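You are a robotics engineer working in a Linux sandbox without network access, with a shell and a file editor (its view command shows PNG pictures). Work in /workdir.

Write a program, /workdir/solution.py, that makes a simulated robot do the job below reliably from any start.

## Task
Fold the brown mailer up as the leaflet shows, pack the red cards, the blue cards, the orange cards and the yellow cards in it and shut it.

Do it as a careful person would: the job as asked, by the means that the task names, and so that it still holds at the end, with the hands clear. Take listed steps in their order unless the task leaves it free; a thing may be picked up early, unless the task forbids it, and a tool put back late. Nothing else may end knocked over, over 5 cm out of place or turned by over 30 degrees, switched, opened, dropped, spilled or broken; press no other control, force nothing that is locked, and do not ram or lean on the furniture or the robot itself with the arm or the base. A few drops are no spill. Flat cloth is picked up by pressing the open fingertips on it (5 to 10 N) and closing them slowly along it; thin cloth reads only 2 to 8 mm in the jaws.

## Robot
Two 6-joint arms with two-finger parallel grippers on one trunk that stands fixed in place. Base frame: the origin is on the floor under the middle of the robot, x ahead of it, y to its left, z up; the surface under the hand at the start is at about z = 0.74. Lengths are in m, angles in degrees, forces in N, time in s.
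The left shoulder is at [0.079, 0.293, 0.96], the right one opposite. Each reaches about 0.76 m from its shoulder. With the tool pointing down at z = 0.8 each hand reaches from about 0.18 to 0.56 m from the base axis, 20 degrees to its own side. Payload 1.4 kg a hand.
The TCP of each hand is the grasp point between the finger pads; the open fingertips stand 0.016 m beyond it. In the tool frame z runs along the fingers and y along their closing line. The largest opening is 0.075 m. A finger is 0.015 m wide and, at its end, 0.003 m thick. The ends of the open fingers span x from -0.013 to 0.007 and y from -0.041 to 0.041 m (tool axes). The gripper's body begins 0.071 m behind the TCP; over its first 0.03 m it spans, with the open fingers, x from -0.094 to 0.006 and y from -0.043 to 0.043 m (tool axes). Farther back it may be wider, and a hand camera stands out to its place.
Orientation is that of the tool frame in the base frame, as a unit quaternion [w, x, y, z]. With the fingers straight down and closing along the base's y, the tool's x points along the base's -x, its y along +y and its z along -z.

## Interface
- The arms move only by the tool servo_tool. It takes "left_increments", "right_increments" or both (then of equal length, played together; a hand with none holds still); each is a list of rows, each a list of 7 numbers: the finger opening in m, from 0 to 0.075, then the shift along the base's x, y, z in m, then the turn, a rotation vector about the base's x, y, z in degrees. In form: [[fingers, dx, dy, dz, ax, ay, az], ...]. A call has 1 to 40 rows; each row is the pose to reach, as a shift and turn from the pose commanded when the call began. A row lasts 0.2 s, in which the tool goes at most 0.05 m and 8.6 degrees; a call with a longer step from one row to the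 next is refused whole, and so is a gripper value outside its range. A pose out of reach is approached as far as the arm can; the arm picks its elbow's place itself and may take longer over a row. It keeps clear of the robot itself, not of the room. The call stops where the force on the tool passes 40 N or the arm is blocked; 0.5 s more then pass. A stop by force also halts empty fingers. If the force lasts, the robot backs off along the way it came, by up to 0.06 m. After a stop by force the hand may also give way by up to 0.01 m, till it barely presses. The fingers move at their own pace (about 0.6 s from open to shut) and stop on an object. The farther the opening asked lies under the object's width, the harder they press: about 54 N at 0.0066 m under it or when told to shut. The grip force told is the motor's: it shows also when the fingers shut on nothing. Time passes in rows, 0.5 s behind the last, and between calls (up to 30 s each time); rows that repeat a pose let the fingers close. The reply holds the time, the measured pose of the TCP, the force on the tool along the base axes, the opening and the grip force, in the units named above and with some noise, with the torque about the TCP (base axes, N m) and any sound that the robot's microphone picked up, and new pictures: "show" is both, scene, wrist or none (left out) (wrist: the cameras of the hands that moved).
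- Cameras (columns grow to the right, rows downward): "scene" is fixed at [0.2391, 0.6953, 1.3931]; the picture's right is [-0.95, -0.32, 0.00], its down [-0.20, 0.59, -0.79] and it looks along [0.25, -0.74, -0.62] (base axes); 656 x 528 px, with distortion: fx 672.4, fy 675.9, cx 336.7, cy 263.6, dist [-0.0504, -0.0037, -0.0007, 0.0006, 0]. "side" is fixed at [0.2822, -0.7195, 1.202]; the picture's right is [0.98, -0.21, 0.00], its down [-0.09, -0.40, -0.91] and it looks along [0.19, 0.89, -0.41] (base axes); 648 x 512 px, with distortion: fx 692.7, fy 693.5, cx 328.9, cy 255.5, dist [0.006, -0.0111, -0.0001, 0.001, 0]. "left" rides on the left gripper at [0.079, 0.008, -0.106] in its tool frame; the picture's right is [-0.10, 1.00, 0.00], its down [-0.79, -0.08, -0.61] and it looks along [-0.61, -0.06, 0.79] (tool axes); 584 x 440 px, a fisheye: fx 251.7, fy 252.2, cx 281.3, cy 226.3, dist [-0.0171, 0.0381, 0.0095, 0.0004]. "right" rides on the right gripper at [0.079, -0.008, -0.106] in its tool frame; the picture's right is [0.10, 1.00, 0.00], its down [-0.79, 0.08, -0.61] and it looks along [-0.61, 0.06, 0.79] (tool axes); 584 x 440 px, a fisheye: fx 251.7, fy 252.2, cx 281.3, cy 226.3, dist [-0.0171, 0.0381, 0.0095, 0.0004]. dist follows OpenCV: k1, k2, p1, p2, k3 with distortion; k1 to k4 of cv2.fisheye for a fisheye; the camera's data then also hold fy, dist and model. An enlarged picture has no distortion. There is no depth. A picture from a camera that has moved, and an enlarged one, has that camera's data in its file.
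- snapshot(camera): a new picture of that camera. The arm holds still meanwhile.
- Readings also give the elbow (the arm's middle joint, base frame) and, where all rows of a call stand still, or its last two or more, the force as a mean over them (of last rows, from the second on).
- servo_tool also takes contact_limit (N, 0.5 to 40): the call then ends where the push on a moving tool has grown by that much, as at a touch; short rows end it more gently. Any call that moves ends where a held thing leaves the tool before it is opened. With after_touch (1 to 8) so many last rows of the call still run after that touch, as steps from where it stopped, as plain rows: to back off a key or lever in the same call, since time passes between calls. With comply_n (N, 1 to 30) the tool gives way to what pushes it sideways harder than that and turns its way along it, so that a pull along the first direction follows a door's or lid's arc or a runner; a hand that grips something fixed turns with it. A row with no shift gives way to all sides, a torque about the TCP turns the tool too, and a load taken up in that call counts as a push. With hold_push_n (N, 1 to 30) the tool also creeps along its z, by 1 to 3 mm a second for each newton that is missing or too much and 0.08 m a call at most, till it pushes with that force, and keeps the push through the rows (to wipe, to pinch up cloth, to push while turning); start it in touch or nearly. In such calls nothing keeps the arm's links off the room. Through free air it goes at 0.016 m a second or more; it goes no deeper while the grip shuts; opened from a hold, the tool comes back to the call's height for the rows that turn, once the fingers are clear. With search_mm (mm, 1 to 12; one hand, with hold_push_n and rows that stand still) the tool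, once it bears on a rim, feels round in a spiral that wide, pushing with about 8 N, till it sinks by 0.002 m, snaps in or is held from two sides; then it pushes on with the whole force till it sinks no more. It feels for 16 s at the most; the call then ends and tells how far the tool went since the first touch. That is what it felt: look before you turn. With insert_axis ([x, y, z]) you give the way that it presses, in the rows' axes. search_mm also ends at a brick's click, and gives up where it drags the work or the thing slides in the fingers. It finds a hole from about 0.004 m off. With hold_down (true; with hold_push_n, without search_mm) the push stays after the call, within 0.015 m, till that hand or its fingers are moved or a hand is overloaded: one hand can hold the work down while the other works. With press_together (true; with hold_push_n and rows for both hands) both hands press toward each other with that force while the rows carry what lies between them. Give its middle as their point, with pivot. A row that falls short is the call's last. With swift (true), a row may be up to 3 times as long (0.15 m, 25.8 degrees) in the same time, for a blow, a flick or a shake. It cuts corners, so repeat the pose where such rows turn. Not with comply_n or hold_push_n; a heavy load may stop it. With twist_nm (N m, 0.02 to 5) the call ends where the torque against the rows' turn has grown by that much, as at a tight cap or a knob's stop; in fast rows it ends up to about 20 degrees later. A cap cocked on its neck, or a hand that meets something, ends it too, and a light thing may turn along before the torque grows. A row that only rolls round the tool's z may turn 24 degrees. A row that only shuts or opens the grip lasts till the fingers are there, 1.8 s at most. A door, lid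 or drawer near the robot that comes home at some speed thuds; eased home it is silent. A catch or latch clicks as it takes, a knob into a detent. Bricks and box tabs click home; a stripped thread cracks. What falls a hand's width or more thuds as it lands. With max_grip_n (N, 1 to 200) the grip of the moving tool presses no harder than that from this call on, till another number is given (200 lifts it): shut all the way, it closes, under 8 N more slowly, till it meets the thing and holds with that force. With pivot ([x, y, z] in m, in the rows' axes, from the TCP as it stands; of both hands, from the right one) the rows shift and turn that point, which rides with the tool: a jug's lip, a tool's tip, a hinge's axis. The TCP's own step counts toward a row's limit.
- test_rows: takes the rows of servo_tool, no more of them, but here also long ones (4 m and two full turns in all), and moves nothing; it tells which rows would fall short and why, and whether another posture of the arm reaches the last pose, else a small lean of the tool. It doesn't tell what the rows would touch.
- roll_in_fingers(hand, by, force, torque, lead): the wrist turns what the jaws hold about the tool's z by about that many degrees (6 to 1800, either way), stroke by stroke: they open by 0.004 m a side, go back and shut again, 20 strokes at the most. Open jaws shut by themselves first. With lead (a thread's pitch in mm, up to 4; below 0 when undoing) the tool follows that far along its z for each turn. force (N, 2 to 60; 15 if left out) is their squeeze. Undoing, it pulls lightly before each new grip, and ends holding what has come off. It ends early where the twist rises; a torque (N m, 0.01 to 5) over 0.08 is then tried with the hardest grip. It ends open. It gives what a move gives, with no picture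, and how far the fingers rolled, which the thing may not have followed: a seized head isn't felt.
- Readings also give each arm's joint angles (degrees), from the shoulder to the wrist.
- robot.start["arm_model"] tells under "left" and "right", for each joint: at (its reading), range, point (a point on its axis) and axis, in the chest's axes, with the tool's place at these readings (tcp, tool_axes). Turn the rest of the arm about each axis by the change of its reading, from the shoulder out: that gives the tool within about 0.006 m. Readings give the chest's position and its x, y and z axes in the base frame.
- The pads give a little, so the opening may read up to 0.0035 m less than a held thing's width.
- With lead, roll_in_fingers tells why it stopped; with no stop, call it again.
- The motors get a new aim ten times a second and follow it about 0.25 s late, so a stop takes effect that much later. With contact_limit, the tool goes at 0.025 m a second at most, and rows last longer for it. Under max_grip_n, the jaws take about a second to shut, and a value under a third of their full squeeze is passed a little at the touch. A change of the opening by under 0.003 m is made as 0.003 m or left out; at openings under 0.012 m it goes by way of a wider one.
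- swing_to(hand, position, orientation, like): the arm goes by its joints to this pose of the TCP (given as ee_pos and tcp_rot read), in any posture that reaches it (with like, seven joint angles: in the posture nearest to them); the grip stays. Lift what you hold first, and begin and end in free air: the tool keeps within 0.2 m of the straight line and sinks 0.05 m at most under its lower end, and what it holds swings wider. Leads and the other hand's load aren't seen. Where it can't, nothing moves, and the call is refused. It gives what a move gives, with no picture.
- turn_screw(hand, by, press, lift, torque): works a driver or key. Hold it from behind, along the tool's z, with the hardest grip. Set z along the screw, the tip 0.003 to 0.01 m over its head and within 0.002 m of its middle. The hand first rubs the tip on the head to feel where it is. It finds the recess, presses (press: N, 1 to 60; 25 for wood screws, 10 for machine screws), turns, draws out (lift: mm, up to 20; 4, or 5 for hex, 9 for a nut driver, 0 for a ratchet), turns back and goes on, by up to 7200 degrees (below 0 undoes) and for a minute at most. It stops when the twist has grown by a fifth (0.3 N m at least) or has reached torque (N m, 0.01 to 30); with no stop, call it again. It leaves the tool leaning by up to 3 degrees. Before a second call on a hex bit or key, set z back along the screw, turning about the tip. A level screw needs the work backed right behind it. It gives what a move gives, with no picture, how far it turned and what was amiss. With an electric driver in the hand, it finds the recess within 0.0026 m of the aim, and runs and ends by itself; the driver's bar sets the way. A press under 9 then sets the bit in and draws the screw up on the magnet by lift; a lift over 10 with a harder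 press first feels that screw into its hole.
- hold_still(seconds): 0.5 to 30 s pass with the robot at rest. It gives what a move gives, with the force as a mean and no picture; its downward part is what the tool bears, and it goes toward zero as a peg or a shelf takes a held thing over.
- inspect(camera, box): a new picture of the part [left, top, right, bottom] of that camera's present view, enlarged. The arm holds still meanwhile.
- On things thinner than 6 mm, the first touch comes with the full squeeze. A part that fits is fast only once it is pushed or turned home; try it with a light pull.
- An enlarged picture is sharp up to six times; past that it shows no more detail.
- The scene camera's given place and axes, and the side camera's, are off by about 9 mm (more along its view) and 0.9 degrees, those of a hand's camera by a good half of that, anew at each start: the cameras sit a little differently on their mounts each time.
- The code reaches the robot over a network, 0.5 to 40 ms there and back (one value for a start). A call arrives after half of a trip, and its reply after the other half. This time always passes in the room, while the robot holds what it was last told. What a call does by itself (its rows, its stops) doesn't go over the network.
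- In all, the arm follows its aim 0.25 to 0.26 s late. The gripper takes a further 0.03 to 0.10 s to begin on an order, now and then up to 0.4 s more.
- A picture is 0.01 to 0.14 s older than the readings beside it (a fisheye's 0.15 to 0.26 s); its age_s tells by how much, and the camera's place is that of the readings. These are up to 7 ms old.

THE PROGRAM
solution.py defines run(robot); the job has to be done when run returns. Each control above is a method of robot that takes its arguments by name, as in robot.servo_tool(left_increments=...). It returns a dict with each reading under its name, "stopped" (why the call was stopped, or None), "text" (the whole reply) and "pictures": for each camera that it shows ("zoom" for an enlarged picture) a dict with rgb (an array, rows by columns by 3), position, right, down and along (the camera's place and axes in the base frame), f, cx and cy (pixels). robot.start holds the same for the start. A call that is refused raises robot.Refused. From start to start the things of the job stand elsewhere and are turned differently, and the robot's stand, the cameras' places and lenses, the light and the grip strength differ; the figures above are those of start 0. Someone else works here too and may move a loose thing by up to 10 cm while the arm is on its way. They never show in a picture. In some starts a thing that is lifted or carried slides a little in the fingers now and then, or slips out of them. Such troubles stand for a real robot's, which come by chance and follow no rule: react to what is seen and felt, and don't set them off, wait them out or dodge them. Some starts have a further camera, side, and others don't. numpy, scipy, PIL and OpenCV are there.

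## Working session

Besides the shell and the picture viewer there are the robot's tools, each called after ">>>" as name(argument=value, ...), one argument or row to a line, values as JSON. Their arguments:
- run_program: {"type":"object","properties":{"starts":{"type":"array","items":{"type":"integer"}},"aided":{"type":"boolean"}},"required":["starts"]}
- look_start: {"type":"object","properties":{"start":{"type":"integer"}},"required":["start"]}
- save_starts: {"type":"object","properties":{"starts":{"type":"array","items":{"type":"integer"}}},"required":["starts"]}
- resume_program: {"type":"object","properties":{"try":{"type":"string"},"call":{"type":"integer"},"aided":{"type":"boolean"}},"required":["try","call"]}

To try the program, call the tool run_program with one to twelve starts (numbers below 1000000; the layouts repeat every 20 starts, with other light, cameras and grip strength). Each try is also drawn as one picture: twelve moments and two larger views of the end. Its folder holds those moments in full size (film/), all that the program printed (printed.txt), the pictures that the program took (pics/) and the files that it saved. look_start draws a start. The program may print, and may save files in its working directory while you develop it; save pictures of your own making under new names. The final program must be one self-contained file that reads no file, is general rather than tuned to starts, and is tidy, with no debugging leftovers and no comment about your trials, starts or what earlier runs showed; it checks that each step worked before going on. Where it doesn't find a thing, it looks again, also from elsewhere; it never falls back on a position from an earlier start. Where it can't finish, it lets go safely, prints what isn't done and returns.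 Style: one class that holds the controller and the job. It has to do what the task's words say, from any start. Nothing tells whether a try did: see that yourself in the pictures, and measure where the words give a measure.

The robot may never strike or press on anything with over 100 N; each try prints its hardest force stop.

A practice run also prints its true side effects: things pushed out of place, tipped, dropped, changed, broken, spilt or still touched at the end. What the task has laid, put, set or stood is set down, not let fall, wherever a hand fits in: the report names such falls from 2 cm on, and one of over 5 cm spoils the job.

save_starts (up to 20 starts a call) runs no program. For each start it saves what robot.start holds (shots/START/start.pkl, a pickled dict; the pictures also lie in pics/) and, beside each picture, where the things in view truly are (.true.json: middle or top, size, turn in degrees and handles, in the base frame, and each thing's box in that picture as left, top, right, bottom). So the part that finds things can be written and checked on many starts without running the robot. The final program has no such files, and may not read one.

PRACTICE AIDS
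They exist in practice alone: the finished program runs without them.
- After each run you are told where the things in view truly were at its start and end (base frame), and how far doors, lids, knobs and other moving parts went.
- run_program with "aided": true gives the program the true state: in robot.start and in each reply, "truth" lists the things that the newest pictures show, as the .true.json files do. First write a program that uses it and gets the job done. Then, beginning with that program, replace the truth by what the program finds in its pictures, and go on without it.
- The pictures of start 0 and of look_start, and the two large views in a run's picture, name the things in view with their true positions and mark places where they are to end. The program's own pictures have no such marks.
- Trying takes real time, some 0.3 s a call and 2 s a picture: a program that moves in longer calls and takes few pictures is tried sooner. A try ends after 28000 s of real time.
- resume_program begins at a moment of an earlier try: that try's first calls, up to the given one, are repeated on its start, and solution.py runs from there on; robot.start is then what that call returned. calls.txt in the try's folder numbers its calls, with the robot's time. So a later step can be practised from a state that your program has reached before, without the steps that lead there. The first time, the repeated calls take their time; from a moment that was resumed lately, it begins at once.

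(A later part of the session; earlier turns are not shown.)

```bash
cd /workdir; cat src/90_dev.py; cat dev/mock2.py
```

```text
import pickle, json, time, os
np.set_printoptions(precision=1, suppress=True, linewidth=170)
MOCK = False
CFG = json.load(open('/workdir/src/cfg.json'))
NAMES = {'front wall': 'front', 'back wall': 'back', 'lid': 'lid', 'tuck flap': 'flap', 'lid flap': 'flap', 'flap': 'flap'}
for _s in HAND:
    for _a, _b in (('back ear', 'back ear'), ('front ear', 'front ear'), ('outer wall', 'outer'), ('wall top', 'top'), ('inner wall', 'inner'), ('lid wing', 'wing')):
        NAMES[HAND[_s] + ' ' + _a] = (_b, _s)
def short(n): return n if isinstance(n, str) else ''.join(w[0] for w in n[0].split()) + 'LR'[n[1] < 0]
class Proxy:
    def __init__(s, robot): s._r = robot; s.n = 0; s.start = robot.start; s.Refused = robot.Refused
    def __getattr__(s, name):
        f = getattr(s._r, name)
        def g(**kw):
            s.n += 1; r = f(**kw)
            odd = [l for l in r['text'].split('\n') if name == 'servo_tool' and not l.startswith(('t:', 'left_', 'right_', 'chest', 'left joints allow', 'right joints allow', 'stops so far'))]
            if odd: print('NOTE', s.n, [o[:230] for o in odd])
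            if name == 'hold_still' and hasattr(s, 'job'): s.job.reading = r
            return r
        return g
class Dev(MailerPacker):
    def dev_hook(self, *a): pass
    def note(self, *a): print(*[np.round(x, 1) if isinstance(x, (float, np.ndarray)) else x for x in a])
    def zoom(self, cam, half=190, at=(30, 0, 45)):
        p = self.first['pictures'][cam]
        C = pose(np.stack([p['right'], p['down'], p['along']], 1), 1000 * np.array(p['position']))
        P = apply(inv(C) @ self.box, at); u = P[:2] / P[2] * p['f'] + [p['cx'], p['cy']]; r = half * p['f'] / P[2]; h, w = p['rgb'].shape[:2]
        return self.robot.inspect(camera=cam, box=[int(max(0, u[0] - r)), int(max(0, u[1] - r * .8)), int(min(w, u[0] + r)), int(min(h, u[1] + r * .8))])
    def peek(self, tag, half=230, at=(50, 0, 45), cams=('scene', 'side')):
        if MOCK: return
        A, seen = {}, {}
        for cam in cams:
            if cam not in self.first['pictures']: continue
            for t in self.zoom(cam, half, at).get('truth') or []:
                seen[t['name']] = t
                if 'now' in t: A[NAMES.get(t['name'][13:], t['name'])] = t['now']
        self.fresh = A; self.true_angles = {**getattr(self, 'true_angles', {}), **A}; self.seen = {**getattr(self, 'seen', {}), **seen}
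        m = seen.get('brown mailer'); where = ''
        if m:
            self.true_box = self.box_of(seen); D = inv(self.box) @ self.true_box @ self.gauge
            where = 'off %s %.1f tilt %s' % (D[:3, 3], np.degrees(rotvec(D[:3, :3])[2]), m['tilt'])
        print('#%d t%.0f %s:' % (self.robot.n, self.reading['t'], tag), ' '.join('%s %.0f' % (short(k), v) for k, v in sorted(A.items(), key=lambda kv: short(kv[0])) if abs(v) > 0.7), where)
    def measure(self, name, quiet=False):
        if MOCK: return self.angles.get(name, 45)
        c = apply(panel_poses({**self.true_angles, **self.angles})[name], [*PANELS[name].outline.mean(0), 0])
        for cam in ('side', 'scene'):
            if cam not in self.first['pictures']: continue
            A = {NAMES.get(t['name'][13:], t['name']): t['now'] for t in self.zoom(cam, 70, c).get('truth') or [] if 'now' in t}
            self.true_angles.update(A)
            if name in A:
                if not quiet: print('   ', short(name), A[name], end=' ')
                return A[name]
        print('    (%s unseen)' % short(name), end=' '); self.true_angles[name] = self.angles.get(name, 0)
        return self.true_angles[name]
    def box_of(self, seen):
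        m = seen['brown mailer']; P, Q = [[0, 0]], [m['centre'][:2]]
        for n, t in seen.items():
            k = NAMES.get(n[13:])
            if k and 'pivot' in t:
                pn = PANELS[k]; T = panel_poses(self.true_angles)[pn.parent]
                if pn.parent == 'base' or (pn.parent in ('back', ) and abs(self.true_angles.get('back', 0)) < 1 and k == 'lid') or k[0] == 'top': P.append(apply(T, pn.point)[:2]); Q.append(t['pivot'][:2])
        P, Q = np.array(P, float), 1000 * np.array(Q); yaw = np.radians(m['yaw'] + 90)
        if len(P) > 2:
            p, q = P - P.mean(0), Q - Q.mean(0); y2 = np.arctan2((p[:, 0] * q[:, 1] - p[:, 1] * q[:, 0]).sum(), (p * q).sum()); yaw += np.clip(y2 - yaw, -0.009, 0.009)
        R = rot(yaw * W); return pose(R, [*(Q.mean(0) - R[:2, :2] @ P.mean(0)), 741.5])
    def locate(self, tag='locate'):
        if MOCK: return
        self.peek(tag)
        for k in ('front', 'back'):
            if k not in self.fresh and self.angles.get(k, 0) > 5: self.measure(k)
        self.box = self.true_box @ self.gauge; self.angles = dict(self.true_angles)
    def checkpoint(self, name):
        pickle.dump(({k: ({s: tuple(w) for s, w in v.items()} if k == 'goal' else v) for k, v in self.__dict__.items() if k not in ('robot', 'dev_hook')}, self.robot.n), open('ck_%s.pkl' % name, 'wb'))
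        print('== checkpoint', name, 'call', self.robot.n)
def run(robot):
    robot = Proxy(robot)
    if CFG.get('resume'):
        job = Dev.__new__(Dev); d, robot.n = pickle.load(open('/workdir/runs/%s/ck_%s.pkl' % tuple(CFG['resume']), 'rb')); job.__dict__.update(d); job.robot = robot; job.reading = robot.start; job.goal = {s: Way(*w) for s, w in job.goal.items()}
    else:
        job = Dev(robot); job.first = robot.start; job.true_angles = {}
        if CFG.get('cal'):
            K = pickle.load(open('/workdir/dev/cal.pkl', 'rb'))[CFG['cal']]
            job.trim = {s: K[HAND[s]][:12] for s in HAND}; job.box = K['M'].copy(); job.box[:3, 3] *= 1000
            job.goal = {s: job.goal[s]._replace(pose=job.tool(s)) for s in HAND}
            job.gauge = inv(job.box_of({t['name']: t for t in robot.start['truth']})) @ job.box
        else:
            job.box = job.box_of({t['name']: t for t in robot.start['truth']}); job.gauge = np.eye(4)
    env = dict(globals(), j=job); robot.job = job
    for i, step in enumerate(CFG['steps']):
        if step.startswith('@'): job.checkpoint(step[1:])
        else: exec(step, env)
"""usage: mock2.py start[,start..] [-v] ; dry-runs solution.py (dev build) without physics"""
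import sys,io,contextlib,os,pickle,json
G={'__name__':'sol'}; exec(compile(open('/workdir/solution.py').read(),'solution.py','exec'),G); globals().update({k:v for k,v in G.items() if k!='__name__'})
G['DRIVE_GIVE'][:]=0; G['MOCK']=True
SP=np.array([(0,.09,0,-.118,.018),(0,.04,0,-.125,.007),(0,-.044,0,-.105,.028),(0,-.044,0,-.135,.028),(0,-.003,.038,-.085,.01),(0,-.003,-.038,-.085,.01),(0,-.078,.035,-.088,.01),(0,-.078,-.035,-.088,.01),(0,-.088,0,-.066,.01),(0,-.002,.02,-.06,.009),(0,-.002,-.02,-.06,.009),(0,-.003,0,.008,.007),(0,-.01,0,-.02,.013),(0,-.03,0,-.05,.02),(0,-.085,0,-.11,.013),
 (1,0,0,-.03,.028),(2,.04,0,-.07,.028),(2,.07,0,-.07,.03),(2,.04,0,-.03,.028),(2,0,0,0,.036),(3,0,0,-.06,.03),(3,0,0,-.12,.03),(3,0,0,-.18,.03)])*[1,1000,1000,1000,1000]
def frame(z,x):
    z=unit(z); x=np.asarray(x,float); x=unit(x-z*(x@z)); return np.stack([x,np.cross(z,x),z],1)
def spheres(k,s,q,g=0):
    T,P,Ax=k.chain(s,q)
    if s<0: Ax=Ax*np.array([1,1,1,1,-1,-1])[:,None]
    F=[T,pose(frame(-Ax[5],-Ax[4]),P[5]),pose(frame(np.cross(Ax[4],Ax[3]),Ax[4]),P[3]),pose(frame(P[3]-P[2],Ax[3]),P[3])]
    return np.array([apply(F[int(p[0])],p[1:4]+np.array([0,(np.sign(p[2]) if i in (9,10) else 0)*g/2,0])) for i,p in enumerate(SP)])
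def d_body(c):
    dx=c[:,0]-157; dz=np.maximum(790-c[:,2],c[:,2]-852); d=np.hypot(np.maximum(dx,0),np.maximum(dz,0))+np.minimum(np.maximum(dx,dz),0)-SP[:,4]; return d.min(),int(d.argmin())
def d_arms(a,b):
    d=np.linalg.norm(a[:,None]-b,axis=-1)-SP[:,4,None]-SP[:,4]; return d.min(),tuple(map(int,np.unravel_index(d.argmin(),d.shape)))
def d_table(c):
    d=c[:,2]-SP[:,4]-740; d[11:13]=1000; return d.min(),int(d.argmin())
import functools
@functools.lru_cache(200)
def hand_points(g):
    """points with radii, tool frame"""
    F=finger_points(g).reshape(4,-1,7,3)[:,::3].reshape(-1,3)
    B=np.array([(x,y,z) for x in np.linspace(-94,6,9) for y in np.linspace(-41,41,8) for z in (-64,-74,-84) if abs(y)>40 or x in(-94,6) or z==-64])
    R=np.array([(x,k*(g/2+23),-60) for x in np.linspace(-92,3,8) for k in (1,-1)])
    P=np.vstack([F,B,R]); P=np.c_[P,np.zeros(len(P))]
    return np.vstack([P,SP[[0,2,3,14],1:],[(x,0,-124,6) for x in range(0,90,10)],[(-44,0,z,30) for z in (-160,-185)]])
def poly_dist(outline,Q):
    a=outline; d=np.roll(outline,-1,0)-a; t=np.clip(((Q[:,None,:2]-a)*d).sum(-1)/((d*d).sum(-1)+1e-9),0,1)
    e=np.linalg.norm(Q[:,None,:2]-a-t[...,None]*d,axis=-1).min(1); e[inside(outline,Q)]=0
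    return np.hypot(e,Q[:,2])-1.5
def clearance(T,g,angles,skip=(),tipfree=0):
    H=hand_points(round(g)); H=H[H[:,2]<16-tipfree+.01]; P=apply(T,H[:,:3]); best=(99,None)
    for n,X in panel_poses(angles).items():
        if n is None or n in skip or abs(X[2,2]-1)<1e-3 and abs(X[2,3])<1: continue
        Q=apply(inv(X),P); near=np.abs(Q[:,2])-H[:,3]<best[0]
        if not near.any(): continue
        d=poly_dist(PANELS[n].outline,Q[near])-H[near,3]; i=d.argmin()
        if d[i]<best[0]: best=(d[i],(n,tuple(H[near][i,:3].round().astype(int).tolist())))
    return best
def d_panels(job,T,g): return clearance(inv(job.box)@T,g,job.angles)
class Mock:
    class Refused(Exception): pass
    def __init__(m,start,tag=''):
        m.start=start; m.k=MailerPacker(m); m.q={s:m.k.joints(s) for s in HAND}; m.T={s:m.k.read_pose(s) for s in HAND}; m.g={s:start[HAND[s]+'_grip_width'] for s in HAND}; m.t=0; m.n=0; m.tag=tag; m.bad=[]; m.held={}
    def reply(m):
        r=dict(stopped=None,text='t: 0',t=round(m.t,1),pictures=dict(m.start['pictures'],zoom=m.start['pictures']['scene']),truth=[])
        for s,h in HAND.items():
            T=m.T[s] if s not in m.held else m.held[s]; q=Rotation.from_matrix(T[:3,:3]).as_quat(); r[h+'_ee_pos']=(T[:3,3]/1000).tolist(); r[h+'_tcp_rot']=[q[3],*q[:3]]; r[h+'_wrist_force']=[0,0,0]; r[h+'_grip_width']=.066 if abs(m.g[s]-.02)<1e-6 else m.g[s]; r[h+'_finger_force']=0
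            r[h+'_joint angles']=list(np.insert(np.degrees(m.q[s]),2,0))
        return r
    def servo_tool(m,**kw):
        m.n+=1; R={s:kw[h+'_increments'] for s,h in HAND.items() if h+'_increments' in kw}; T0=dict(m.T); worst={}
        def note(k,v,x):
            if k not in worst or v<worst[k][0]: worst[k]=(round(float(v)),x)
        f=sys._getframe()
        while f and f.f_code.co_name!='move': f=f.f_back
        job,speed=(f.f_locals['self'],f.f_locals['speed']) if f else (None,0)
        pushing={s:any(np.abs(w.push).max()>0 for w in f.f_locals['paths'][s]) for s in R} if f else {}
        for s in R:
            m.held.pop(s,None)
            if f and np.abs(job.goal[s].push).max()>0: m.held[s]=job.goal[s].pose
        N=len(next(iter(R.values())))
        for i in range(N):
            m.t+=0.2
            for s,rows in R.items():
                r=rows[i]; m.g[s]=r[0]; m.T[s]=pose(rot(np.radians(r[4:]))@T0[s][:3,:3],T0[s][:3,3]+1000*np.array(r[1:4])); m.q[s],ok=m.k.solve(s,m.T[s],m.q[s]); lim=m.k.arm[s]['range']; mg=np.degrees(np.minimum(m.q[s]-lim[:,0],lim[:,1]-m.q[s]))
                if not ok or mg.min()<5: note('ik '+HAND[s],mg.min() if ok else -99,('%d/%d'%(i,N),'j%d'%(mg.argmin()+1)))
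            c={s:spheres(m.k,s,m.q[s],1000*m.g[s]) for s in HAND}
            for s in R:
                for n,f in (('body',d_body),('table',d_table)):
                    d,j=f(c[s])
                    if d<(28 if n=='body' else -999 if pushing.get(s) else 5): note(n+' '+HAND[s],d,('%d/%d'%(i,N),j))
            for s in R:
                if speed>=100 and not pushing[s]:
                    d,j=d_panels(job,m.T[s],1000*m.g[s])
                    if d<4: note('card '+HAND[s],d,('%d/%d'%(i,N),j))
            d,j=d_arms(c[1],c[-1])
            for s,Th in m.held.items():
                if s not in R:
                    d2,j2=d_arms(spheres(m.k,s,m.k.solve(s,Th,m.q[s])[0],1000*m.g[s]),c[-s])
                    if d2<d: d,j=d2,j2+('held',)
            if d<22: note('arms',d,('%d/%d'%(i,N),j))
        m.t+=0.5
        if worst:
            f=sys._getframe(); where=[]
            while f:
                if f.f_code.co_filename=='solution.py' and f.f_code.co_name not in('g','play','move','run'): where.append('%s:%d'%(f.f_code.co_name,f.f_lineno))
                f=f.f_back
            m.bad.append(worst); print('!!',m.tag,'call',m.n,where[::-1],worst,file=sys.stderr)
        return m.reply()
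    def other(m,**kw): m.n+=1; return m.reply()
    snapshot=inspect=hold_still=test_rows=other
def load(n):
    import glob
    st=pickle.load(open('/workdir/shots/%d/start.pkl'%n,'rb')); T={}
    for f in glob.glob('/workdir/shots/%d/pics/*.true.json'%n):
        d=json.load(open(f))
        for t in (d if isinstance(d,list) else d.get('things',d)): T[t['name']]=t
    st['truth']=list(T.values()); return st
if __name__=='__main__':
    os.chdir('/workdir/tmp'); G['CFG'].pop('resume',None); G['CFG'].pop('cal',None); G['CFG']['steps']=G['CFG'].get('before',[])+G['CFG']['steps']
    for n in (range(20) if sys.argv[1]=='all' else map(int,sys.argv[1].split(','))):
        m=Mock(load(n),n)
        with contextlib.redirect_stdout(io.StringIO()) as o: G['run'](m)
        if '-v' in sys.argv: print(o.getvalue())
    print('dry run done: %d calls %.0f s'%(m.n,m.t))
```

View /workdir/start0/pics/000_scene.png

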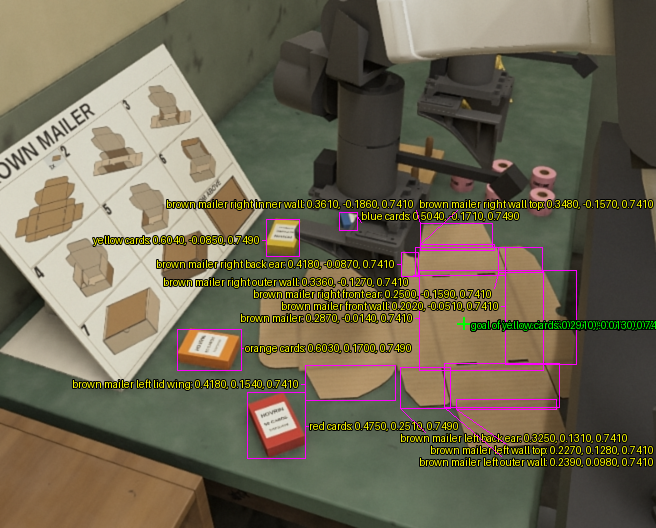

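```bash
cd /workdir; ls runs | tail -40; ls pics | head; cat dev/base.py; cat dev/model.py; cat dev/a3.py
```

```text
002_start0
003_start0
004_start14
004_start2
004_start5
005_start14
006_start14
007_start14
008_start14
009_start14
010_start14
011_start14
012_start14
013_start14
014_start14
015_start0
016_start14
017_start14
018_start14
019_start14
020_start14
021_start14
022_start14
023_start14
024_start14
025_start14
026_start14
027_start14
028_start14
029_start14
030_start14
031_start14
032_start14
033_start14
034_start14
035_start14
import numpy as np, cv2, pickle, time
from scipy.spatial.transform import Rotation as Ro
np.set_printoptions(precision=4,suppress=True,linewidth=160)
def unit(v):
    v=np.asarray(v,float); return v/np.linalg.norm(v)
def rot(v):
    return cv2.Rodrigues(np.asarray(v,float))[0]
def rvec(R):
    return Ro.from_matrix(R).as_rotvec()
def pose(R,p):
    T=np.eye(4); T[:3,:3]=R; T[:3,3]=p; return T
def inv(T):
    return pose(T[:3,:3].T,-T[:3,:3].T@T[:3,3])
def about(axis,point,ang):
    R=rot(np.asarray(axis,float)*ang); point=np.asarray(point,float); return pose(R,point-R@point)
def app(T,P):
    return np.asarray(P,float)@T[:3,:3].T+T[:3,3]
def frame(z,x):
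    z=unit(z); x=np.asarray(x,float); x=unit(x-z*(x@z)); return np.stack([x,np.cross(z,x),z],1)
def read_pose(r,h):
    q=r[h+'_tcp_rot']; return pose(Ro.from_quat([q[1],q[2],q[3],q[0]]).as_matrix(),r[h+'_ee_pos'])
J=[0,1,3,4,5,6]
class Kin:
    def __init__(s,start,h):
        m=start['arm_model'][h]; C=pose(np.array(start['chest axes']).T,start['chest position'])
        s.at=np.radians(np.array(m['at'])[J]); s.lim=np.radians(np.array(m['range'])[J])
        s.pt=app(C,np.array(m['point'])[J]); s.ax=np.array([unit(a) for a in np.array(m['axis'])[J]])@C[:3,:3].T
        s.T0=C@pose(Ro.from_matrix(np.array(m['tool_axes']).T).as_matrix(),m['tcp'])
    def chain(s,q):
        T=np.eye(4); P=[];A=[];Ts=[]
        for i in range(6):
            P.append(app(T,s.pt[i])); A.append(T[:3,:3]@s.ax[i])
            T=T@about(s.ax[i],s.pt[i],q[i]-s.at[i]); Ts.append(T)
        return T@s.T0,np.array(P),np.array(A),Ts
    def fk(s,q): return s.chain(q)[0]
    def jac(s,q):
        T,P,A,_=s.chain(q); return T,np.vstack([np.cross(A,T[:3,3]-P).T,A.T])
    def ik(s,T,q):
        q=np.array(q,float)
        for it in range(60):
            F,Jm=s.jac(q); e=np.r_[T[:3,3]-F[:3,3],rvec(T[:3,:3]@F[:3,:3].T)]
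            if np.abs(e).max()<1e-5: break
            d=np.linalg.solve(Jm.T@Jm+1e-5*np.eye(6),Jm.T@e); d*=min(1,0.4/np.abs(d).max()); q+=d
        return q,np.abs(e).max()<1e-3
    def margin(s,q): return np.degrees(np.minimum(q-s.lim[:,0],s.lim[:,1]-q))
def joints(r,h): return np.radians(np.array(r[h+'_joint angles'])[J])
def cam_pose(p): return pose(Ro.from_matrix(np.stack([p['right'],p['down'],p['along']],1)).as_matrix(),p['position'])
def project(p,Pc):
    Pc=np.asarray(Pc,float); x,y,z=Pc[...,0],Pc[...,1],Pc[...,2]
    mod=p.get('model'); d=p.get('dist')
    if mod=='fisheye':
        r=np.hypot(x,y)+1e-12; t=np.arctan2(r,z); t2=t*t
        k=t*(1+t2*(d[0]+t2*(d[1]+t2*(d[2]+t2*d[3]))))/r; a,b=x*k,y*k
    else:
        z=np.maximum(z,1e-4); a,b=x/z,y/z
        if mod is not None:
            r2=np.minimum(a*a+b*b,1.5); k=1+r2*(d[0]+r2*(d[1]+r2*d[4]))
            a,b=a*k+2*d[2]*a*b+d[3]*(r2+2*a*a),b*k+d[2]*(r2+2*b*b)+2*d[3]*a*b
    return np.stack([p['cx']+p['f']*a,p['cy']+p.get('fy',p['f'])*b],-1)
def rays(p,uv):
    uv=np.asarray(uv,float); a=(uv[...,0]-p['cx'])/p['f']; b=(uv[...,1]-p['cy'])/p.get('fy',p['f'])
    mod=p.get('model'); d=p.get('dist')
    if mod=='fisheye':
        r=np.hypot(a,b)+1e-12; t=r.copy()
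        for _ in range(12):
            t2=t*t; t=t-(t*(1+t2*(d[0]+t2*(d[1]+t2*(d[2]+t2*d[3]))))-r)/(1+t2*(3*d[0]+t2*(5*d[1]+t2*(7*d[2]+9*t2*d[3]))))
        return np.stack([a/r*np.sin(t),b/r*np.sin(t),np.cos(t)],-1)
    x,y=a,b
    if mod is not None:
        for _ in range(6):
            r2=x*x+y*y; k=1+r2*(d[0]+r2*(d[1]+r2*d[4]))
            x,y=(a-2*d[2]*x*y-d[3]*(r2+2*x*x))/k,(b-d[2]*(r2+2*y*y)-2*d[3]*x*y)/k
    v=np.stack([x,y,np.ones_like(x)],-1); return v/np.linalg.norm(v,axis=-1,keepdims=True)
HANDS=('left','right')
class Ctl:
    def __init__(s,robot):
        s.robot=robot; s.r=robot.start
        s.kin={h:Kin(robot.start,h) for h in HANDS} if 'arm_model' in robot.start else None
        s.cmd={h:read_pose(s.r,h) for h in HANDS}; s.grip={h:s.r[h+'_grip_width'] for h in HANDS}; s.log=[]
    def T(s,h): return read_pose(s.r,h)
    def q(s,h): return joints(s.r,h)
    def rows(s,h,way,grip,step,turn):
        out=[]; A=s.cmd[h]
        for B in way:
            dv=rvec(B[:3,:3]@A[:3,:3].T); dp=B[:3,3]-A[:3,3]
            n=max(1,int(np.ceil(max(np.linalg.norm(dp)/step,np.degrees(np.linalg.norm(dv))/turn)-1e-6)))
            for i in range(1,n+1): out.append(pose(rot(dv*i/n)@A[:3,:3],A[:3,3]+dp*i/n))
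            A=B
        return out
    def play(s,paths,grip=None,**kw):
        n=max(len(p) for p in paths.values()); grip=grip or {}
        for k in range(0,n,40):
            args={}
            for h,p in paths.items():
                p=(p+[p[-1]]*(n-len(p)))[k:k+40]; C=s.cmd[h]; g=grip.get(h,s.grip[h]); s.grip[h]=g
                args[h+'_increments']=[[g]+list(map(float,T[:3,3]-C[:3,3]))+list(map(float,np.degrees(rvec(T[:3,:3]@C[:3,:3].T)))) for T in p]
                s.cmd[h]=p[-1]
            s.r=s.robot.servo_tool(**args,**kw)
            odd=[l for l in s.r['text'].split('\n') if not l.startswith(('t:','left_','right_','chest','left joints allow','right joints allow'))]
            if odd: print('NOTE',odd)
            if s.r['stopped'] or any('short' in l for l in odd):
                for h in paths: s.cmd[h]=s.T(h)
                return False
        return True
    def move(s,h,way,grip=None,step=0.03,turn=7,rest=0,**kw):
        if isinstance(way,np.ndarray): way=[way]
        p=s.rows(h,way,grip,step,turn); p+= [p[-1]]*rest
        return s.play({h:p},None if grip is None else {h:grip},**kw)
    def snap(s,cam,tag=None):
        r=s.robot.snapshot(camera=cam); p=r['pictures'][cam]
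        s.log.append(dict(cam=cam,tag=tag,pic=p,r={k:v for k,v in s.r.items() if k not in('pictures','text')},truth=r.get('truth'),cmd=dict(s.cmd))); return p
    def save(s):
        pickle.dump(dict(start=s.robot.start,log=s.log),open('log.pkl','wb'))
    def mailer_truth(s,r=None):
        for t in (r or s.robot.start)['truth']:
            if t['name']=='brown mailer':
                return pose(rot([0,0,np.radians(t['yaw']+90)]),[t['centre'][0],t['centre'][1],0.7415])
TH=0.0015
def _mirror(P): return [(u,-v) for u,v in P]
def make_panels():
    P={}
    def add(name,parent,axis,point,poly): P[name]=dict(parent=parent,axis=axis and np.array(axis,float),point=point and np.array(point,float)/1000,poly=np.array(poly,float)/1000)
    add('base',None,None,None,[(-64,-93.3),(64,-93.3),(64,93.3),(-64,93.3)])
    notch=[(-121.7+11*np.cos(a),11*np.sin(a)) for a in np.radians(np.linspace(90,-90,7))]
    add('front','base',(0,1,0),(-64,0,0),[(-64,-90),(-64,90),(-121.7,90)]+notch+[(-121.7,-90)])
    add('back','base',(0,-1,0),(64,0,0),[(64,-90),(122.3,-90),(122.3,90),(64,90)])
    add('lid','back',(0,-1,0),(122.3,0,0),[(122.3,-82),(246.6,-82),(246.6,82),(122.3,82)])
    arc=[(278+20*np.cos(a),57+20*np.sin(a)) for a in np.radians(np.linspace(0,90,5))]
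    add('flap','lid',(0,-1,0),(246.6,0,0),[(246.6,-77)]+_mirror(arc)[::-1]+arc+[(246.6,77)])
    for n,s in (('L',1),('R',-1)):
        m=(lambda p:p) if s>0 else (lambda p:_mirror(p)[::-1])
        ear=[(67.3,90),(120,90),(117,126),(104,148.7),(71,148.7),(67.3,145)]
        add('bear'+n,'back',(s,0,0),(0,s*90,0),m(ear))
        add('fear'+n,'front',(s,0,0),(0,s*90,0),m([(-u,v) for u,v in ear][::-1]))
        add('outer'+n,'base',(s,0,0),(0,s*93.3,0),m([(-65.5,93.3),(65.5,93.3),(65.5,151.3),(-65.5,151.3)]))
        add('top'+n,'outer'+n,(s,0,0),(0,s*151.3,0),m([(-61.5,151.3),(61.5,151.3),(61.2,158.1),(-61.2,158.1)]))
        tab=[(46,213.2),(43.5,216.6),(24,216.6),(21.5,213.2)]
        add('inner'+n,'top'+n,(s,0,0),(0,s*158.1,0),m([(-61.2,158.1),(61.2,158.1),(58.5,213.2)]+tab+[(-u,v) for u,v in tab][::-1]+[(-58.5,213.2)]))
        add('wing'+n,'lid',(s,0,0),(0,s*82,0),m([(124,82),(240,82),(224,130),(177,130),(160,122.3),(143,111),(131,98)]))
    return P
PANELS=make_panels()
SLOTS=[np.array([(a*20.5,b*83.7),(a*47,b*83.7),(a*47,b*88.3),(a*20.5,b*88.3)])/1000 for a in (1,-1) for b in (1,-1)]
def panel_poses(ang):
    T={}
    for n,p in PANELS.items():
        T[n]=np.eye(4) if p['parent'] is None else T[p['parent']]@about(p['axis'],p['point'],np.radians(ang.get(n,0)))
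    return T
def inside(poly,pts):
    x,y=pts[:,0,None],pts[:,1,None]; a=poly; b=np.roll(poly,-1,0)
    c=((a[:,1]>y)!=(b[:,1]>y))&(x<(b[:,0]-a[:,0])*(y-a[:,1])/(b[:,1]-a[:,1]+1e-12)+a[:,0])
    return c.sum(1)%2==1
def flat_mask(pts):
    m=np.zeros(len(pts),bool)
    for p in PANELS.values(): m|=inside(p['poly'],pts)
    for s in SLOTS: m&=~inside(s,pts)
    return m
def flat_edges(step=0.004):
    P=[];N=[];ID=[]
    for k,poly in [(n,p['poly']) for n,p in PANELS.items()]+[('slot%d'%i,s) for i,s in enumerate(SLOTS)]:
        for j,(a,b) in enumerate(zip(poly,np.roll(poly,-1,0))):
            L=np.linalg.norm(b-a); n=max(1,int(L/step)); t=(np.arange(n)+0.5)/n; pts=a+t[:,None]*(b-a); nn=np.array([b[1]-a[1],a[0]-b[0]])/L
            for s in (1,-1):
                ok=(np.abs(pts[:,1])<0.214)&flat_mask(pts-s*nn*0.001)&~flat_mask(pts+s*nn*0.001)&~flat_mask(pts+s*nn*0.004)
                P+=list(pts[ok]);N+=[s*nn]*ok.sum();ID+=[(k,j)]*ok.sum()
    return np.c_[P,np.full(len(P),TH)],np.c_[N,np.zeros(len(N))],ID
FLAT=flat_edges()
def sample(img,uv):
    sh=uv.shape[:-1]; m=uv.reshape(-1,1,2).astype(np.float32)
    out=[cv2.remap(img,m[i:i+30000,:,0],m[i:i+30000,:,1],cv2.INTER_LINEAR,borderMode=cv2.BORDER_CONSTANT,borderValue=0) for i in range(0,len(m),30000)]
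    return np.concatenate(out).reshape(sh+img.shape[2:])
def cardness(rgb):
    f=cv2.GaussianBlur(rgb.astype(np.float32),(0,0),0.7); R,G,B=f[...,0],f[...,1],f[...,2]
    a=(R-G)/(R+G+8); b=(G-B)/(G+B+8)
    return (a>0.045)&(a<0.19)&(b>0.06)&(b<0.33)&(R>45)
def coarse_flat(p,C,z=0.743,guess=None):
    S=0.004; xs=np.arange(0.0,0.9,S); ys=np.arange(-0.55,0.55,S)
    X,Y=np.meshgrid(xs,ys,indexing='ij'); Pc=app(inv(C),np.stack([X,Y,np.full_like(X,z)],-1)); uv=project(p,Pc)
    f=p['rgb'].astype(np.float32); green=(f[...,1]>f[...,0]*1.02)&(f[...,1]>f[...,2]*0.95)&(f[...,1]>30)
    m=sample(cardness(p['rgb']).astype(np.float32)-green.astype(np.float32),uv)*(Pc[...,2]>0.01)
    best=None; n=85; g=np.arange(-n,n+1)*S; GX,GY=np.meshgrid(g,g,indexing='ij')
    base=flat_mask(np.c_[GX.ravel(),GY.ravel()]).reshape(GX.shape).astype(np.uint8)
    t0=(2*base.astype(np.float32)-1)*(cv2.distanceTransform(1-base,cv2.DIST_L2,3)<7)*np.where(cv2.distanceTransform(base,cv2.DIST_L2,3)<7,1,0.4)
    mp=cv2.copyMakeBorder(m,n,n,n,n,cv2.BORDER_CONSTANT,value=0)
    for yaw in np.arange(-45,46,3) if guess is None else guess+np.arange(-12,13,2):
        t=cv2.warpAffine(t0.astype(np.float32),cv2.getRotationMatrix2D((n,n),float(yaw),1),t0.shape)
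        s=cv2.matchTemplate(mp,t,cv2.TM_CCORR); i,j=np.unravel_index(s.argmax(),s.shape)
        if best is None or s[i,j]>best[0]: best=(s[i,j],pose(rot([0,0,np.radians(yaw)]),[xs[i],ys[j],z-TH]))
    return best
def fit_flat(p,X,reach=(20,14,10,7,5,4,3,3),dbg=None):
    P,N,ID=FLAT; f=cv2.GaussianBlur(p['rgb'].astype(np.float32),(0,0),0.8); R=f[...,0]; card=cardness(p['rgb']).astype(np.float32)
    h,w=R.shape
    for rc in reach:
        Pc=app(X,P); uv=project(p,Pc); tv=project(p,app(X,P+np.cross(N,[0,0,1])*1e-4))-uv; nv=project(p,app(X,P+N*1e-4))-uv
        n=np.c_[tv[:,1],-tv[:,0]]; n/=np.linalg.norm(n,axis=1,keepdims=True)+1e-12; n*=np.sign((n*nv).sum(1))[:,None]
        s=np.arange(-rc-4,rc+4.01,0.5); L=uv[:,None]+s[None,:,None]*n[:,None]
        v=sample(R,L); cd=sample(card,L)
        g=(v[:,6:-10]-v[:,10:-6])/(v[:,2:-14]+10)*(cd[:,2:-14]>0.5)*(v[:,12:-4]<0.85*v[:,2:-14]); ss=s[8:-8]
        k=(np.minimum(g,0.25)*(g>=np.roll(g,1,1))*(g>=np.roll(g,-1,1))*(1-0.4*np.abs(ss)/rc)).argmax(1); i=np.arange(len(k)); k=np.clip(k,1,len(ss)-2)
        a,b,c=g[i,k-1],g[i,k],g[i,k+1]; d=ss[k]+0.5*np.clip(0.5*(a-c)/(a-2*b+c-1e-9),-1,1)
        ok=(b>0.1)&(Pc[:,2]>0)&(uv[:,0]>5)&(uv[:,0]<w-5)&(uv[:,1]>5)&(uv[:,1]<h-5)
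        if p.get('model')=='fisheye': ok&=np.hypot(uv[:,0]-p['cx'],uv[:,1]-p['cy'])<285
        if ok.sum()<30: return X,0,None
        tgt=uv+n*d[:,None]
        for it in range(4):
            Pc=app(X,P[ok]); u0=project(p,Pc); r=((tgt[ok]-u0)*n[ok]).sum(1)
            Jm=np.stack([((project(p,Pc+(np.cross(e[3:],Pc)+e[:3])*1e-5)-u0)*n[ok]).sum(1)/1e-5 for e in np.eye(6)],1)
            sg=max(0.5,rc/5); W=1/(1+(r/sg)**2)**(1 if rc>5 else 2)
            H=Jm.T@(Jm*W[:,None]); dx=np.linalg.solve(H+np.diag([1e4]*3+[1e3]*3),Jm.T@(W*r)); X=pose(rot(dx[3:]),dx[:3])@X
    good=np.abs(r)<0.8
    if dbg is not None: dbg.update(uv=uv,ok=ok,r=r,tgt=tgt,n=n,scale=np.abs((n*nv).sum(1))/1e-4)
    return X,int(good.sum()),H
exec(open('/workdir/dev/base.py').read()); exec(open('/workdir/dev/cal.py').read())
res=pickle.load(open('/workdir/tmp/a1.pkl','rb')); out={}
for s in res:
    D=pickle.load(open(f'/workdir/runs/004_start{s}/log.pkl','rb'))
    E={h:[e for e in res[s] if e['cam']==h] for h in HANDS}; K={h:Kin(D['start'],h) for h in HANDS}
    for h in HANDS:
        qp=None
        for e in E[h]:
            e['q']=joints(e['r'],h); e['T']=read_pose(e['r'],h); e['q'],_=K[h].ik(e['T'],e['q']); e['g']=grav(K[h],e['q']); e['mount']=inv(e['T'])@e['C']
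            e['dir']=np.zeros(6) if qp is None else np.tanh((e['q']-qp)/0.02); qp=e['q']
        E[h]=[e for e in E[h] if e['n']>170]
    def resid(x,full=False):
        out=[];M=E['left'][0]['M']@se([x[0],x[1],0,0,0,x[2]])
        for a,h in enumerate(HANDS):
            y=x[3+a*24:27+a*24]
            for e in E[h]:
                q=e['q']+y[:6]+(SAG+y[6:12])*e['g']+y[18:24]*e['dir']
                T=K[h].fk(q); C=T@e['mount']@se(y[12:18]); Ct=M@inv(e['X']); tip=inv(e['mount'])[:3,3]
                out.append(np.r_[(app(C,tip)-app(Ct,tip))*1000,np.degrees(rvec(C[:3,:3]@Ct[:3,:3].T))*3])
        if full: return np.array(out),M
        pr=np.r_[x[:3]/[0.0005,0.0005,0.005],np.concatenate([x[3+a*24:27+a*24]/np.r_[[0.05]*6,[0.001,0.002,0.003,0.005,0.005,0.005],[0.006]*3,[0.015]*3,[0.02]*6] for a in range(2)])]
        return np.r_[np.ravel(out),pr]
    x=least_squares(resid,np.zeros(51),loss='soft_l1',x_scale=0.01).x; o,M=resid(x,True)
    print(s,'rms',o.std(0).round(2))
    for a in range(2):
        y=x[3+a*24:27+a*24]; print('   off',np.degrees(y[:6]).round(2),'c',np.degrees(y[6:12]+SAG).round(2),'mount',(y[12:15]*1000).round(1),np.degrees(y[15:18]).round(2),'dir',np.degrees(y[18:]).round(2))
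    out[s]=dict(M=M,left=x[3:27],right=x[27:51],start={k:v for k,v in D['start'].items()})
pickle.dump(out,open('/workdir/dev/cal.pkl','wb'))
print(E['left'][0]['mount'],E['right'][0]['mount'])
```

View /workdir/tmp/lay.png

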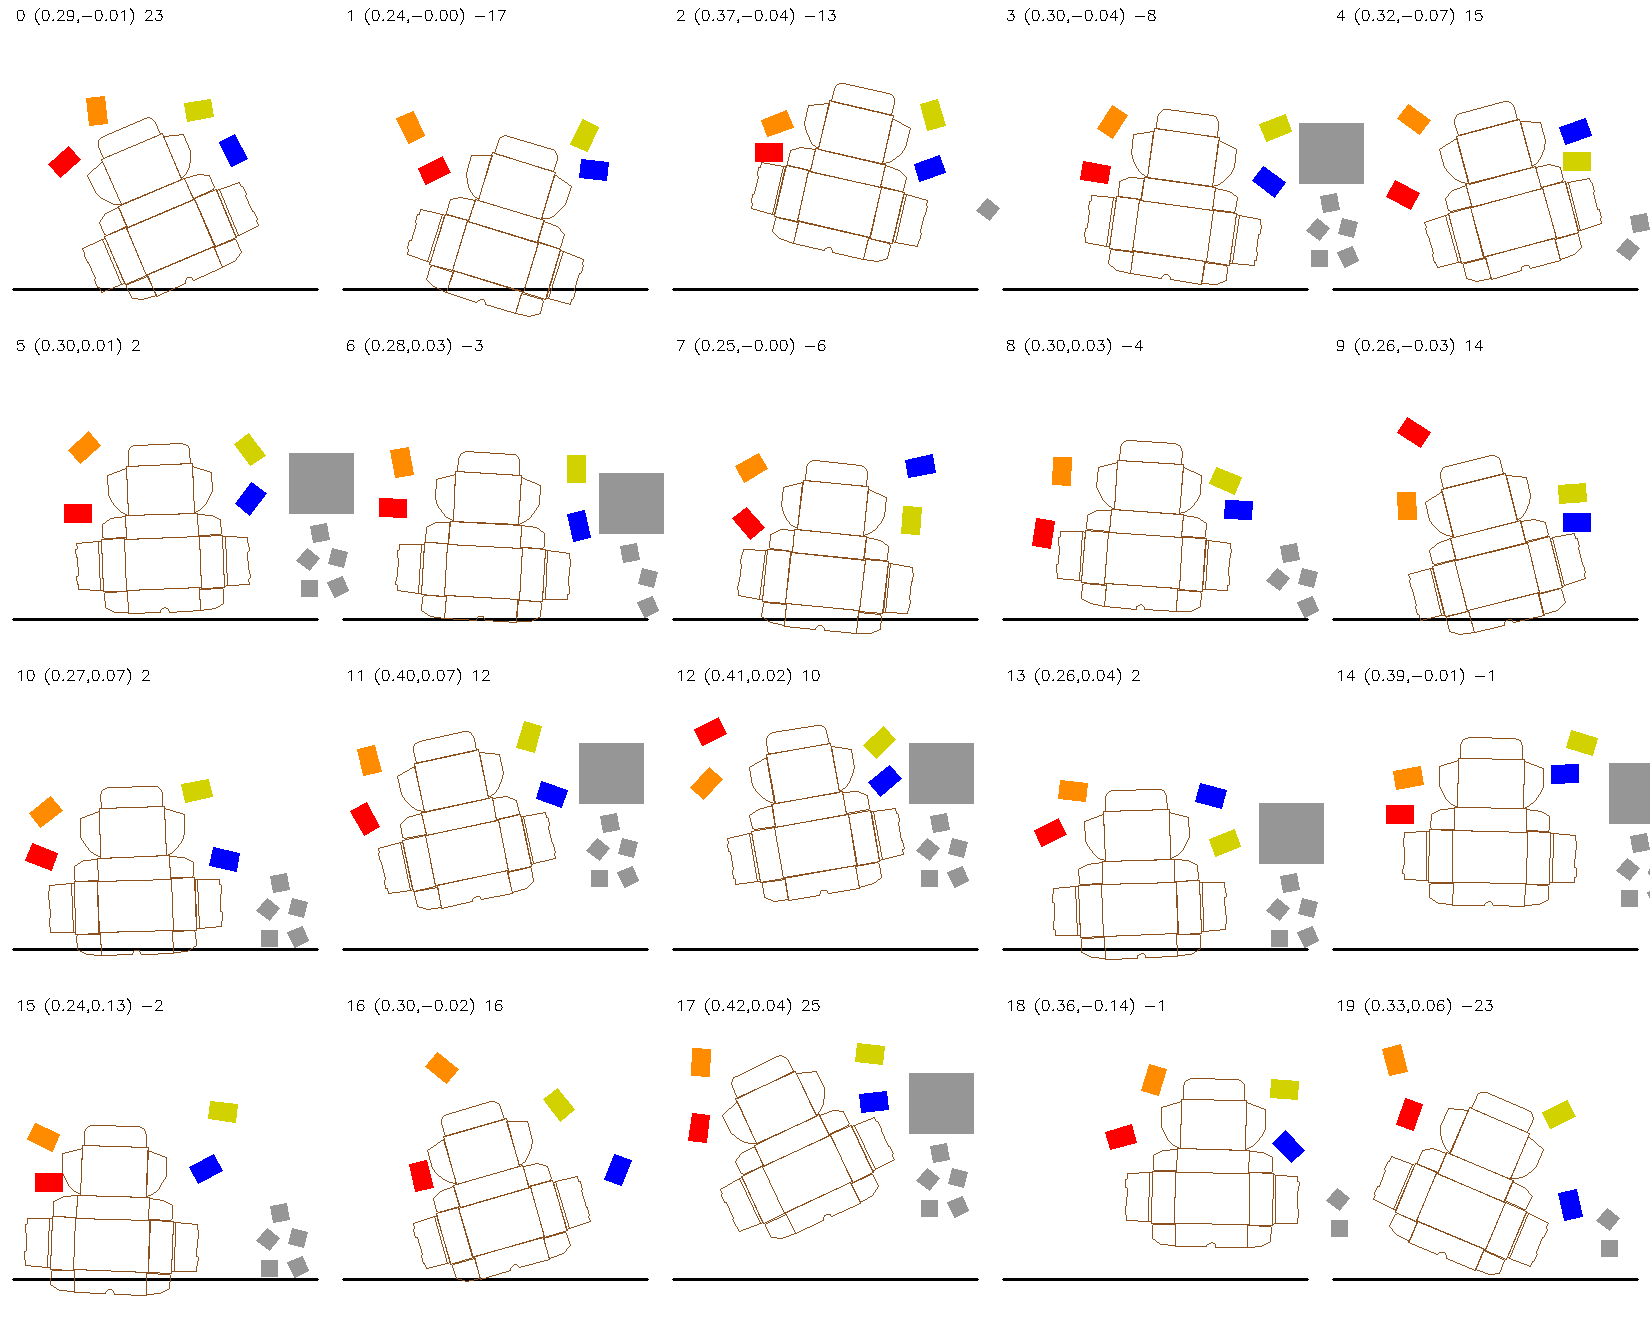

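```bash
cd /workdir; cat tmp/lay.py; cat tmp/c3.py; cat tmp/c4.py; cat tmp/pk.py; cat tmp/rect.py; cat src/x1.txt
```

```text
exec(open('/workdir/dev/base.py').read()); exec(open('/workdir/dev/model.py').read())
import json,glob
img=np.full((4*330,5*330,3),255,np.uint8)
for s in range(20):
    T={}
    for f in glob.glob('/workdir/shots/%d/pics/*.true.json'%s):
        d=json.load(open(f))
        for t in (d if isinstance(d,list) else d.get('things',d)):
            if 'size' in t and 'centre' in t: T[(t['name'],tuple(t['centre']))]=t
    o=np.array([s%5*330+165,s//5*330+320]); px=lambda P:np.int32(o+np.stack([-np.asarray(P)[...,1],-(np.asarray(P)[...,0]-0.08)],-1)*400)
    cv2.line(img,tuple(map(int,px([0.157,0.38]))),tuple(map(int,px([0.157,-0.38]))),(0,0,0),2)
    for (n,_),t in T.items():
        if n=='brown mailer':
            M=pose(rot([0,0,np.radians(t['yaw']+90)]),t['centre'])
            for p in PANELS.values(): cv2.polylines(img,[px(app(M,np.c_[p['poly'],np.zeros(len(p['poly']))]))],True,(30,80,140),1)
            cv2.putText(img,'%d (%.2f,%.2f) %d'%(s,t['centre'][0],t['centre'][1],t['yaw']+90),(int(o[0]-150),int(o[1]-300)),0,0.5,(0,0,0),1)
        else:
            M=pose(rot([0,0,np.radians(t['yaw'])]),t['centre']); a,b=np.array(t['size'][:2])/2
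            col={'red':(0,0,255),'blu':(255,0,0),'ora':(0,140,255),'yel':(0,210,210)}.get(n[:3],(150,150,150))
            cv2.fillPoly(img,[px(app(M,[[a,b,0],[a,-b,0],[-a,-b,0],[-a,b,0]]))],col)
cv2.imwrite('/workdir/tmp/lay.png',img)
exec(open('/workdir/dev/mock2.py').read().split("if __name__")[0])
import itertools
m=Mock(load(14)); j=m.k; j.box=pose(np.eye(3),[395,10,741.5])
def ik(s,T,q=None):
    if q is None:
        q=j.joints(s); T0=j.tool(s)
        for t in np.linspace(0,1,7)[1:-1]: q,_=j.solve(s,blend(T0,T,t),q)
    q,ok=j.solve(s,T,q); lim=j.arm[s]['range']
    return q,(np.degrees(np.minimum(q-lim[:,0],lim[:,1]-q)).min() if ok else -99)
def score(s,w,A,skip,q=None):
    c,what=clearance(inv(j.box)@w.pose,w.grip,A,skip=skip)
    if c<0: return c,what,None
    q,mg=ik(s,w.pose,q); sp=spheres(j,s,q,w.grip)
    return min((c,what),(mg*1.5-6,'ik'),(d_table(sp)[0],'table'),(d_body(sp)[0]-22,'body'),key=lambda x:x[0])+(q,)
if __name__=='sol' or True:
  if len(sys.argv)>1:
    s=LEFT; kind=sys.argv[1]; k=1 if kind=='back' else -1; name=(kind+' ear',s)
    A={('wing',1):88,('wing',-1):88,'front':86,'back':86}
    for e in (0,45,90,115,135,150):
        res=[]
        for out,ah,sw in itertools.product((-15,0,15,30,45,55),(-15,0,15,30,45),(0,30,60,90)):
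            R=lean(s,out,ah,sw); B={**A,name:e}
            w=j.against(B,name,(k*(64+22),s*(90+46)),R)
            c,what,_=score(s,w,B,(name,))
            tipd=-(apply(inv(panel_poses(B)[name]),j.place(w))[2])
            res.append((round(min(c,25)),-round(tipd),out,ah,sw))
        res=[r for r in res if r[1]>-16]; res.sort(reverse=True); print(e,res[:12])
import sys; sys.argv=sys.argv[:1]
exec(open('/workdir/tmp/c3.py').read())
s=LEFT
def mg(place,R,push=(0,0,0),g=75):
    w=j.way(np.array(place,float),R,g,TIP,np.array(push,float)); q,a=ik(s,w.pose)
    if a<0: return -9
    T,_=j.command(s,w,q); _,b=ik(s,T,q); return int(min(a,b,d_table(spheres(j,s,q,g))[0]*2))
for bx in (240,280,320,360,400):
    j.box=pose(np.eye(3),[bx,10,741.5]); print('base',bx)
    print('  pinch',{(sw,ah):mg((266,50,0),lean(s,0,ah,sw),(0,0,-22)) for sw in (90,75,60) for ah in (20,35,45)})
    print('  stroke',{(o,ah):mg((286,68,0),lean(s,o,ah),(0,0,2),0) for o in (40,50,58) for ah in (0,15,30)})
"""pk.py run cols scale call... : montage of the pictures taken at these call numbers"""
import sys,glob; sys.path.insert(0,'/workdir/tmp'); from mont import mont
run=glob.glob('/workdir/runs/%s*'%sys.argv[1])[0]
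calls=[l.split() for l in open(run+'/calls.txt')]; ins=[int(c[0]) for c in calls if c[-1]=='inspect']
Z=sorted(glob.glob(run+'/pics/*zoom.png')); m=dict(zip(ins[::-1],Z[::-1]))
C=list(map(int,sys.argv[4:])); mont([m[c] for c in C],int(sys.argv[2]),'/workdir/tmp/m1.png',float(sys.argv[3]),C)
import json,cv2,numpy as np
from scipy.optimize import least_squares
from scipy.spatial.transform import Rotation as Ro
cam=json.load(open('runs/002_start0/pics/009_zoom.json')); print(cam)
im=cv2.imread('runs/002_start0/pics/009_zoom.png')
c=np.array([0.287,-0.014,0.743]); a=np.radians(23)
R=np.array([[np.cos(a),-np.sin(a),0],[np.sin(a),np.cos(a),0],[0,0,1]])
def proj(cam,P):
    d=P-np.array(cam['position']); x=d@np.array(cam['right']); y=d@np.array(cam['down']); z=d@np.array(cam['along'])
    return np.stack([cam['cx']+cam['f']*x/z,cam['cy']+cam['f']*y/z],-1)
S=3.0
U,V=np.meshgrid((np.arange(1400)/S-140)/1000,(230-np.arange(1380)/S)/1000)
P=np.stack([U,V,0*U],-1)@R.T+c
m=proj(cam,P).astype(np.float32)
o=cv2.remap(im,m[...,0],m[...,1],cv2.INTER_CUBIC)
cam=json.load(open('runs/002_start0/pics/005_zoom.json')); im=cv2.imread('runs/002_start0/pics/005_zoom.png')
m=proj(cam,P).astype(np.float32)
o2=cv2.remap(im,m[...,0],m[...,1],cv2.INTER_CUBIC)
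cv2.imwrite('tmp/r1.png',o);cv2.imwrite('tmp/r2.png',o2)
s=LEFT; edge=np.array([-121.7,40,0])
j.pinch_up(s,edge,U,lean(s,0,20,90),57.7,26,36); j.locate()
R=lean(s,-18,38,90); line=np.array([-64,22,0])
arc=lambda A,T:j.pad_arc(line,U,R,57.7,A,push=T)
w=arc([12],0)[0]
j.move({s:[j.shifted(w,25*W-22*U),j.shifted(w,4*W-10*U)]},speed=90)
j.hold_down(-s,(30,-26),lean(-s,0,38,90),36,force=25)
j.move({s:[j.shifted(w,-6*U),w]},speed=50)
last=12
for a,T in ((24,3),(36,5),(50,6),(65,6),(80,6),(100,6),(120,6),(140,6)):
    j.move({s:arc([(a+last)/2,a],T)},speed=50); last=a
    print(a,T,'load',j.load(s),'hold',j.load(-s),end=' '); j.peek('',cams=('side',))
w=arc([145],0)[0]
for F in (10,20):
    j.move({s:j.shifted(w,push=-F*W+3*U)},speed=50,rest=2); print(j.load(s),end=' '); j.peek('F%d'%F)
j.checkpoint('pressed')
for i in range(3):
    j.robot.hold_still(seconds=30); print(j.load(s),end=' '); j.peek('dwell',cams=('side',))
for a in (140,125,110,95,80,60):
    j.move({s:arc([a],0)},speed=50); print(a,j.load(s),end=' '); j.peek('',cams=('side',))
j.move({s:j.shifted(j.goal[s],48*W-8*U)},speed=80)
j.lift_off(-s); j.park(LEFT,RIGHT)
for t in (1,15,30,30):
    j.robot.hold_still(seconds=t); j.peek('rest')
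```

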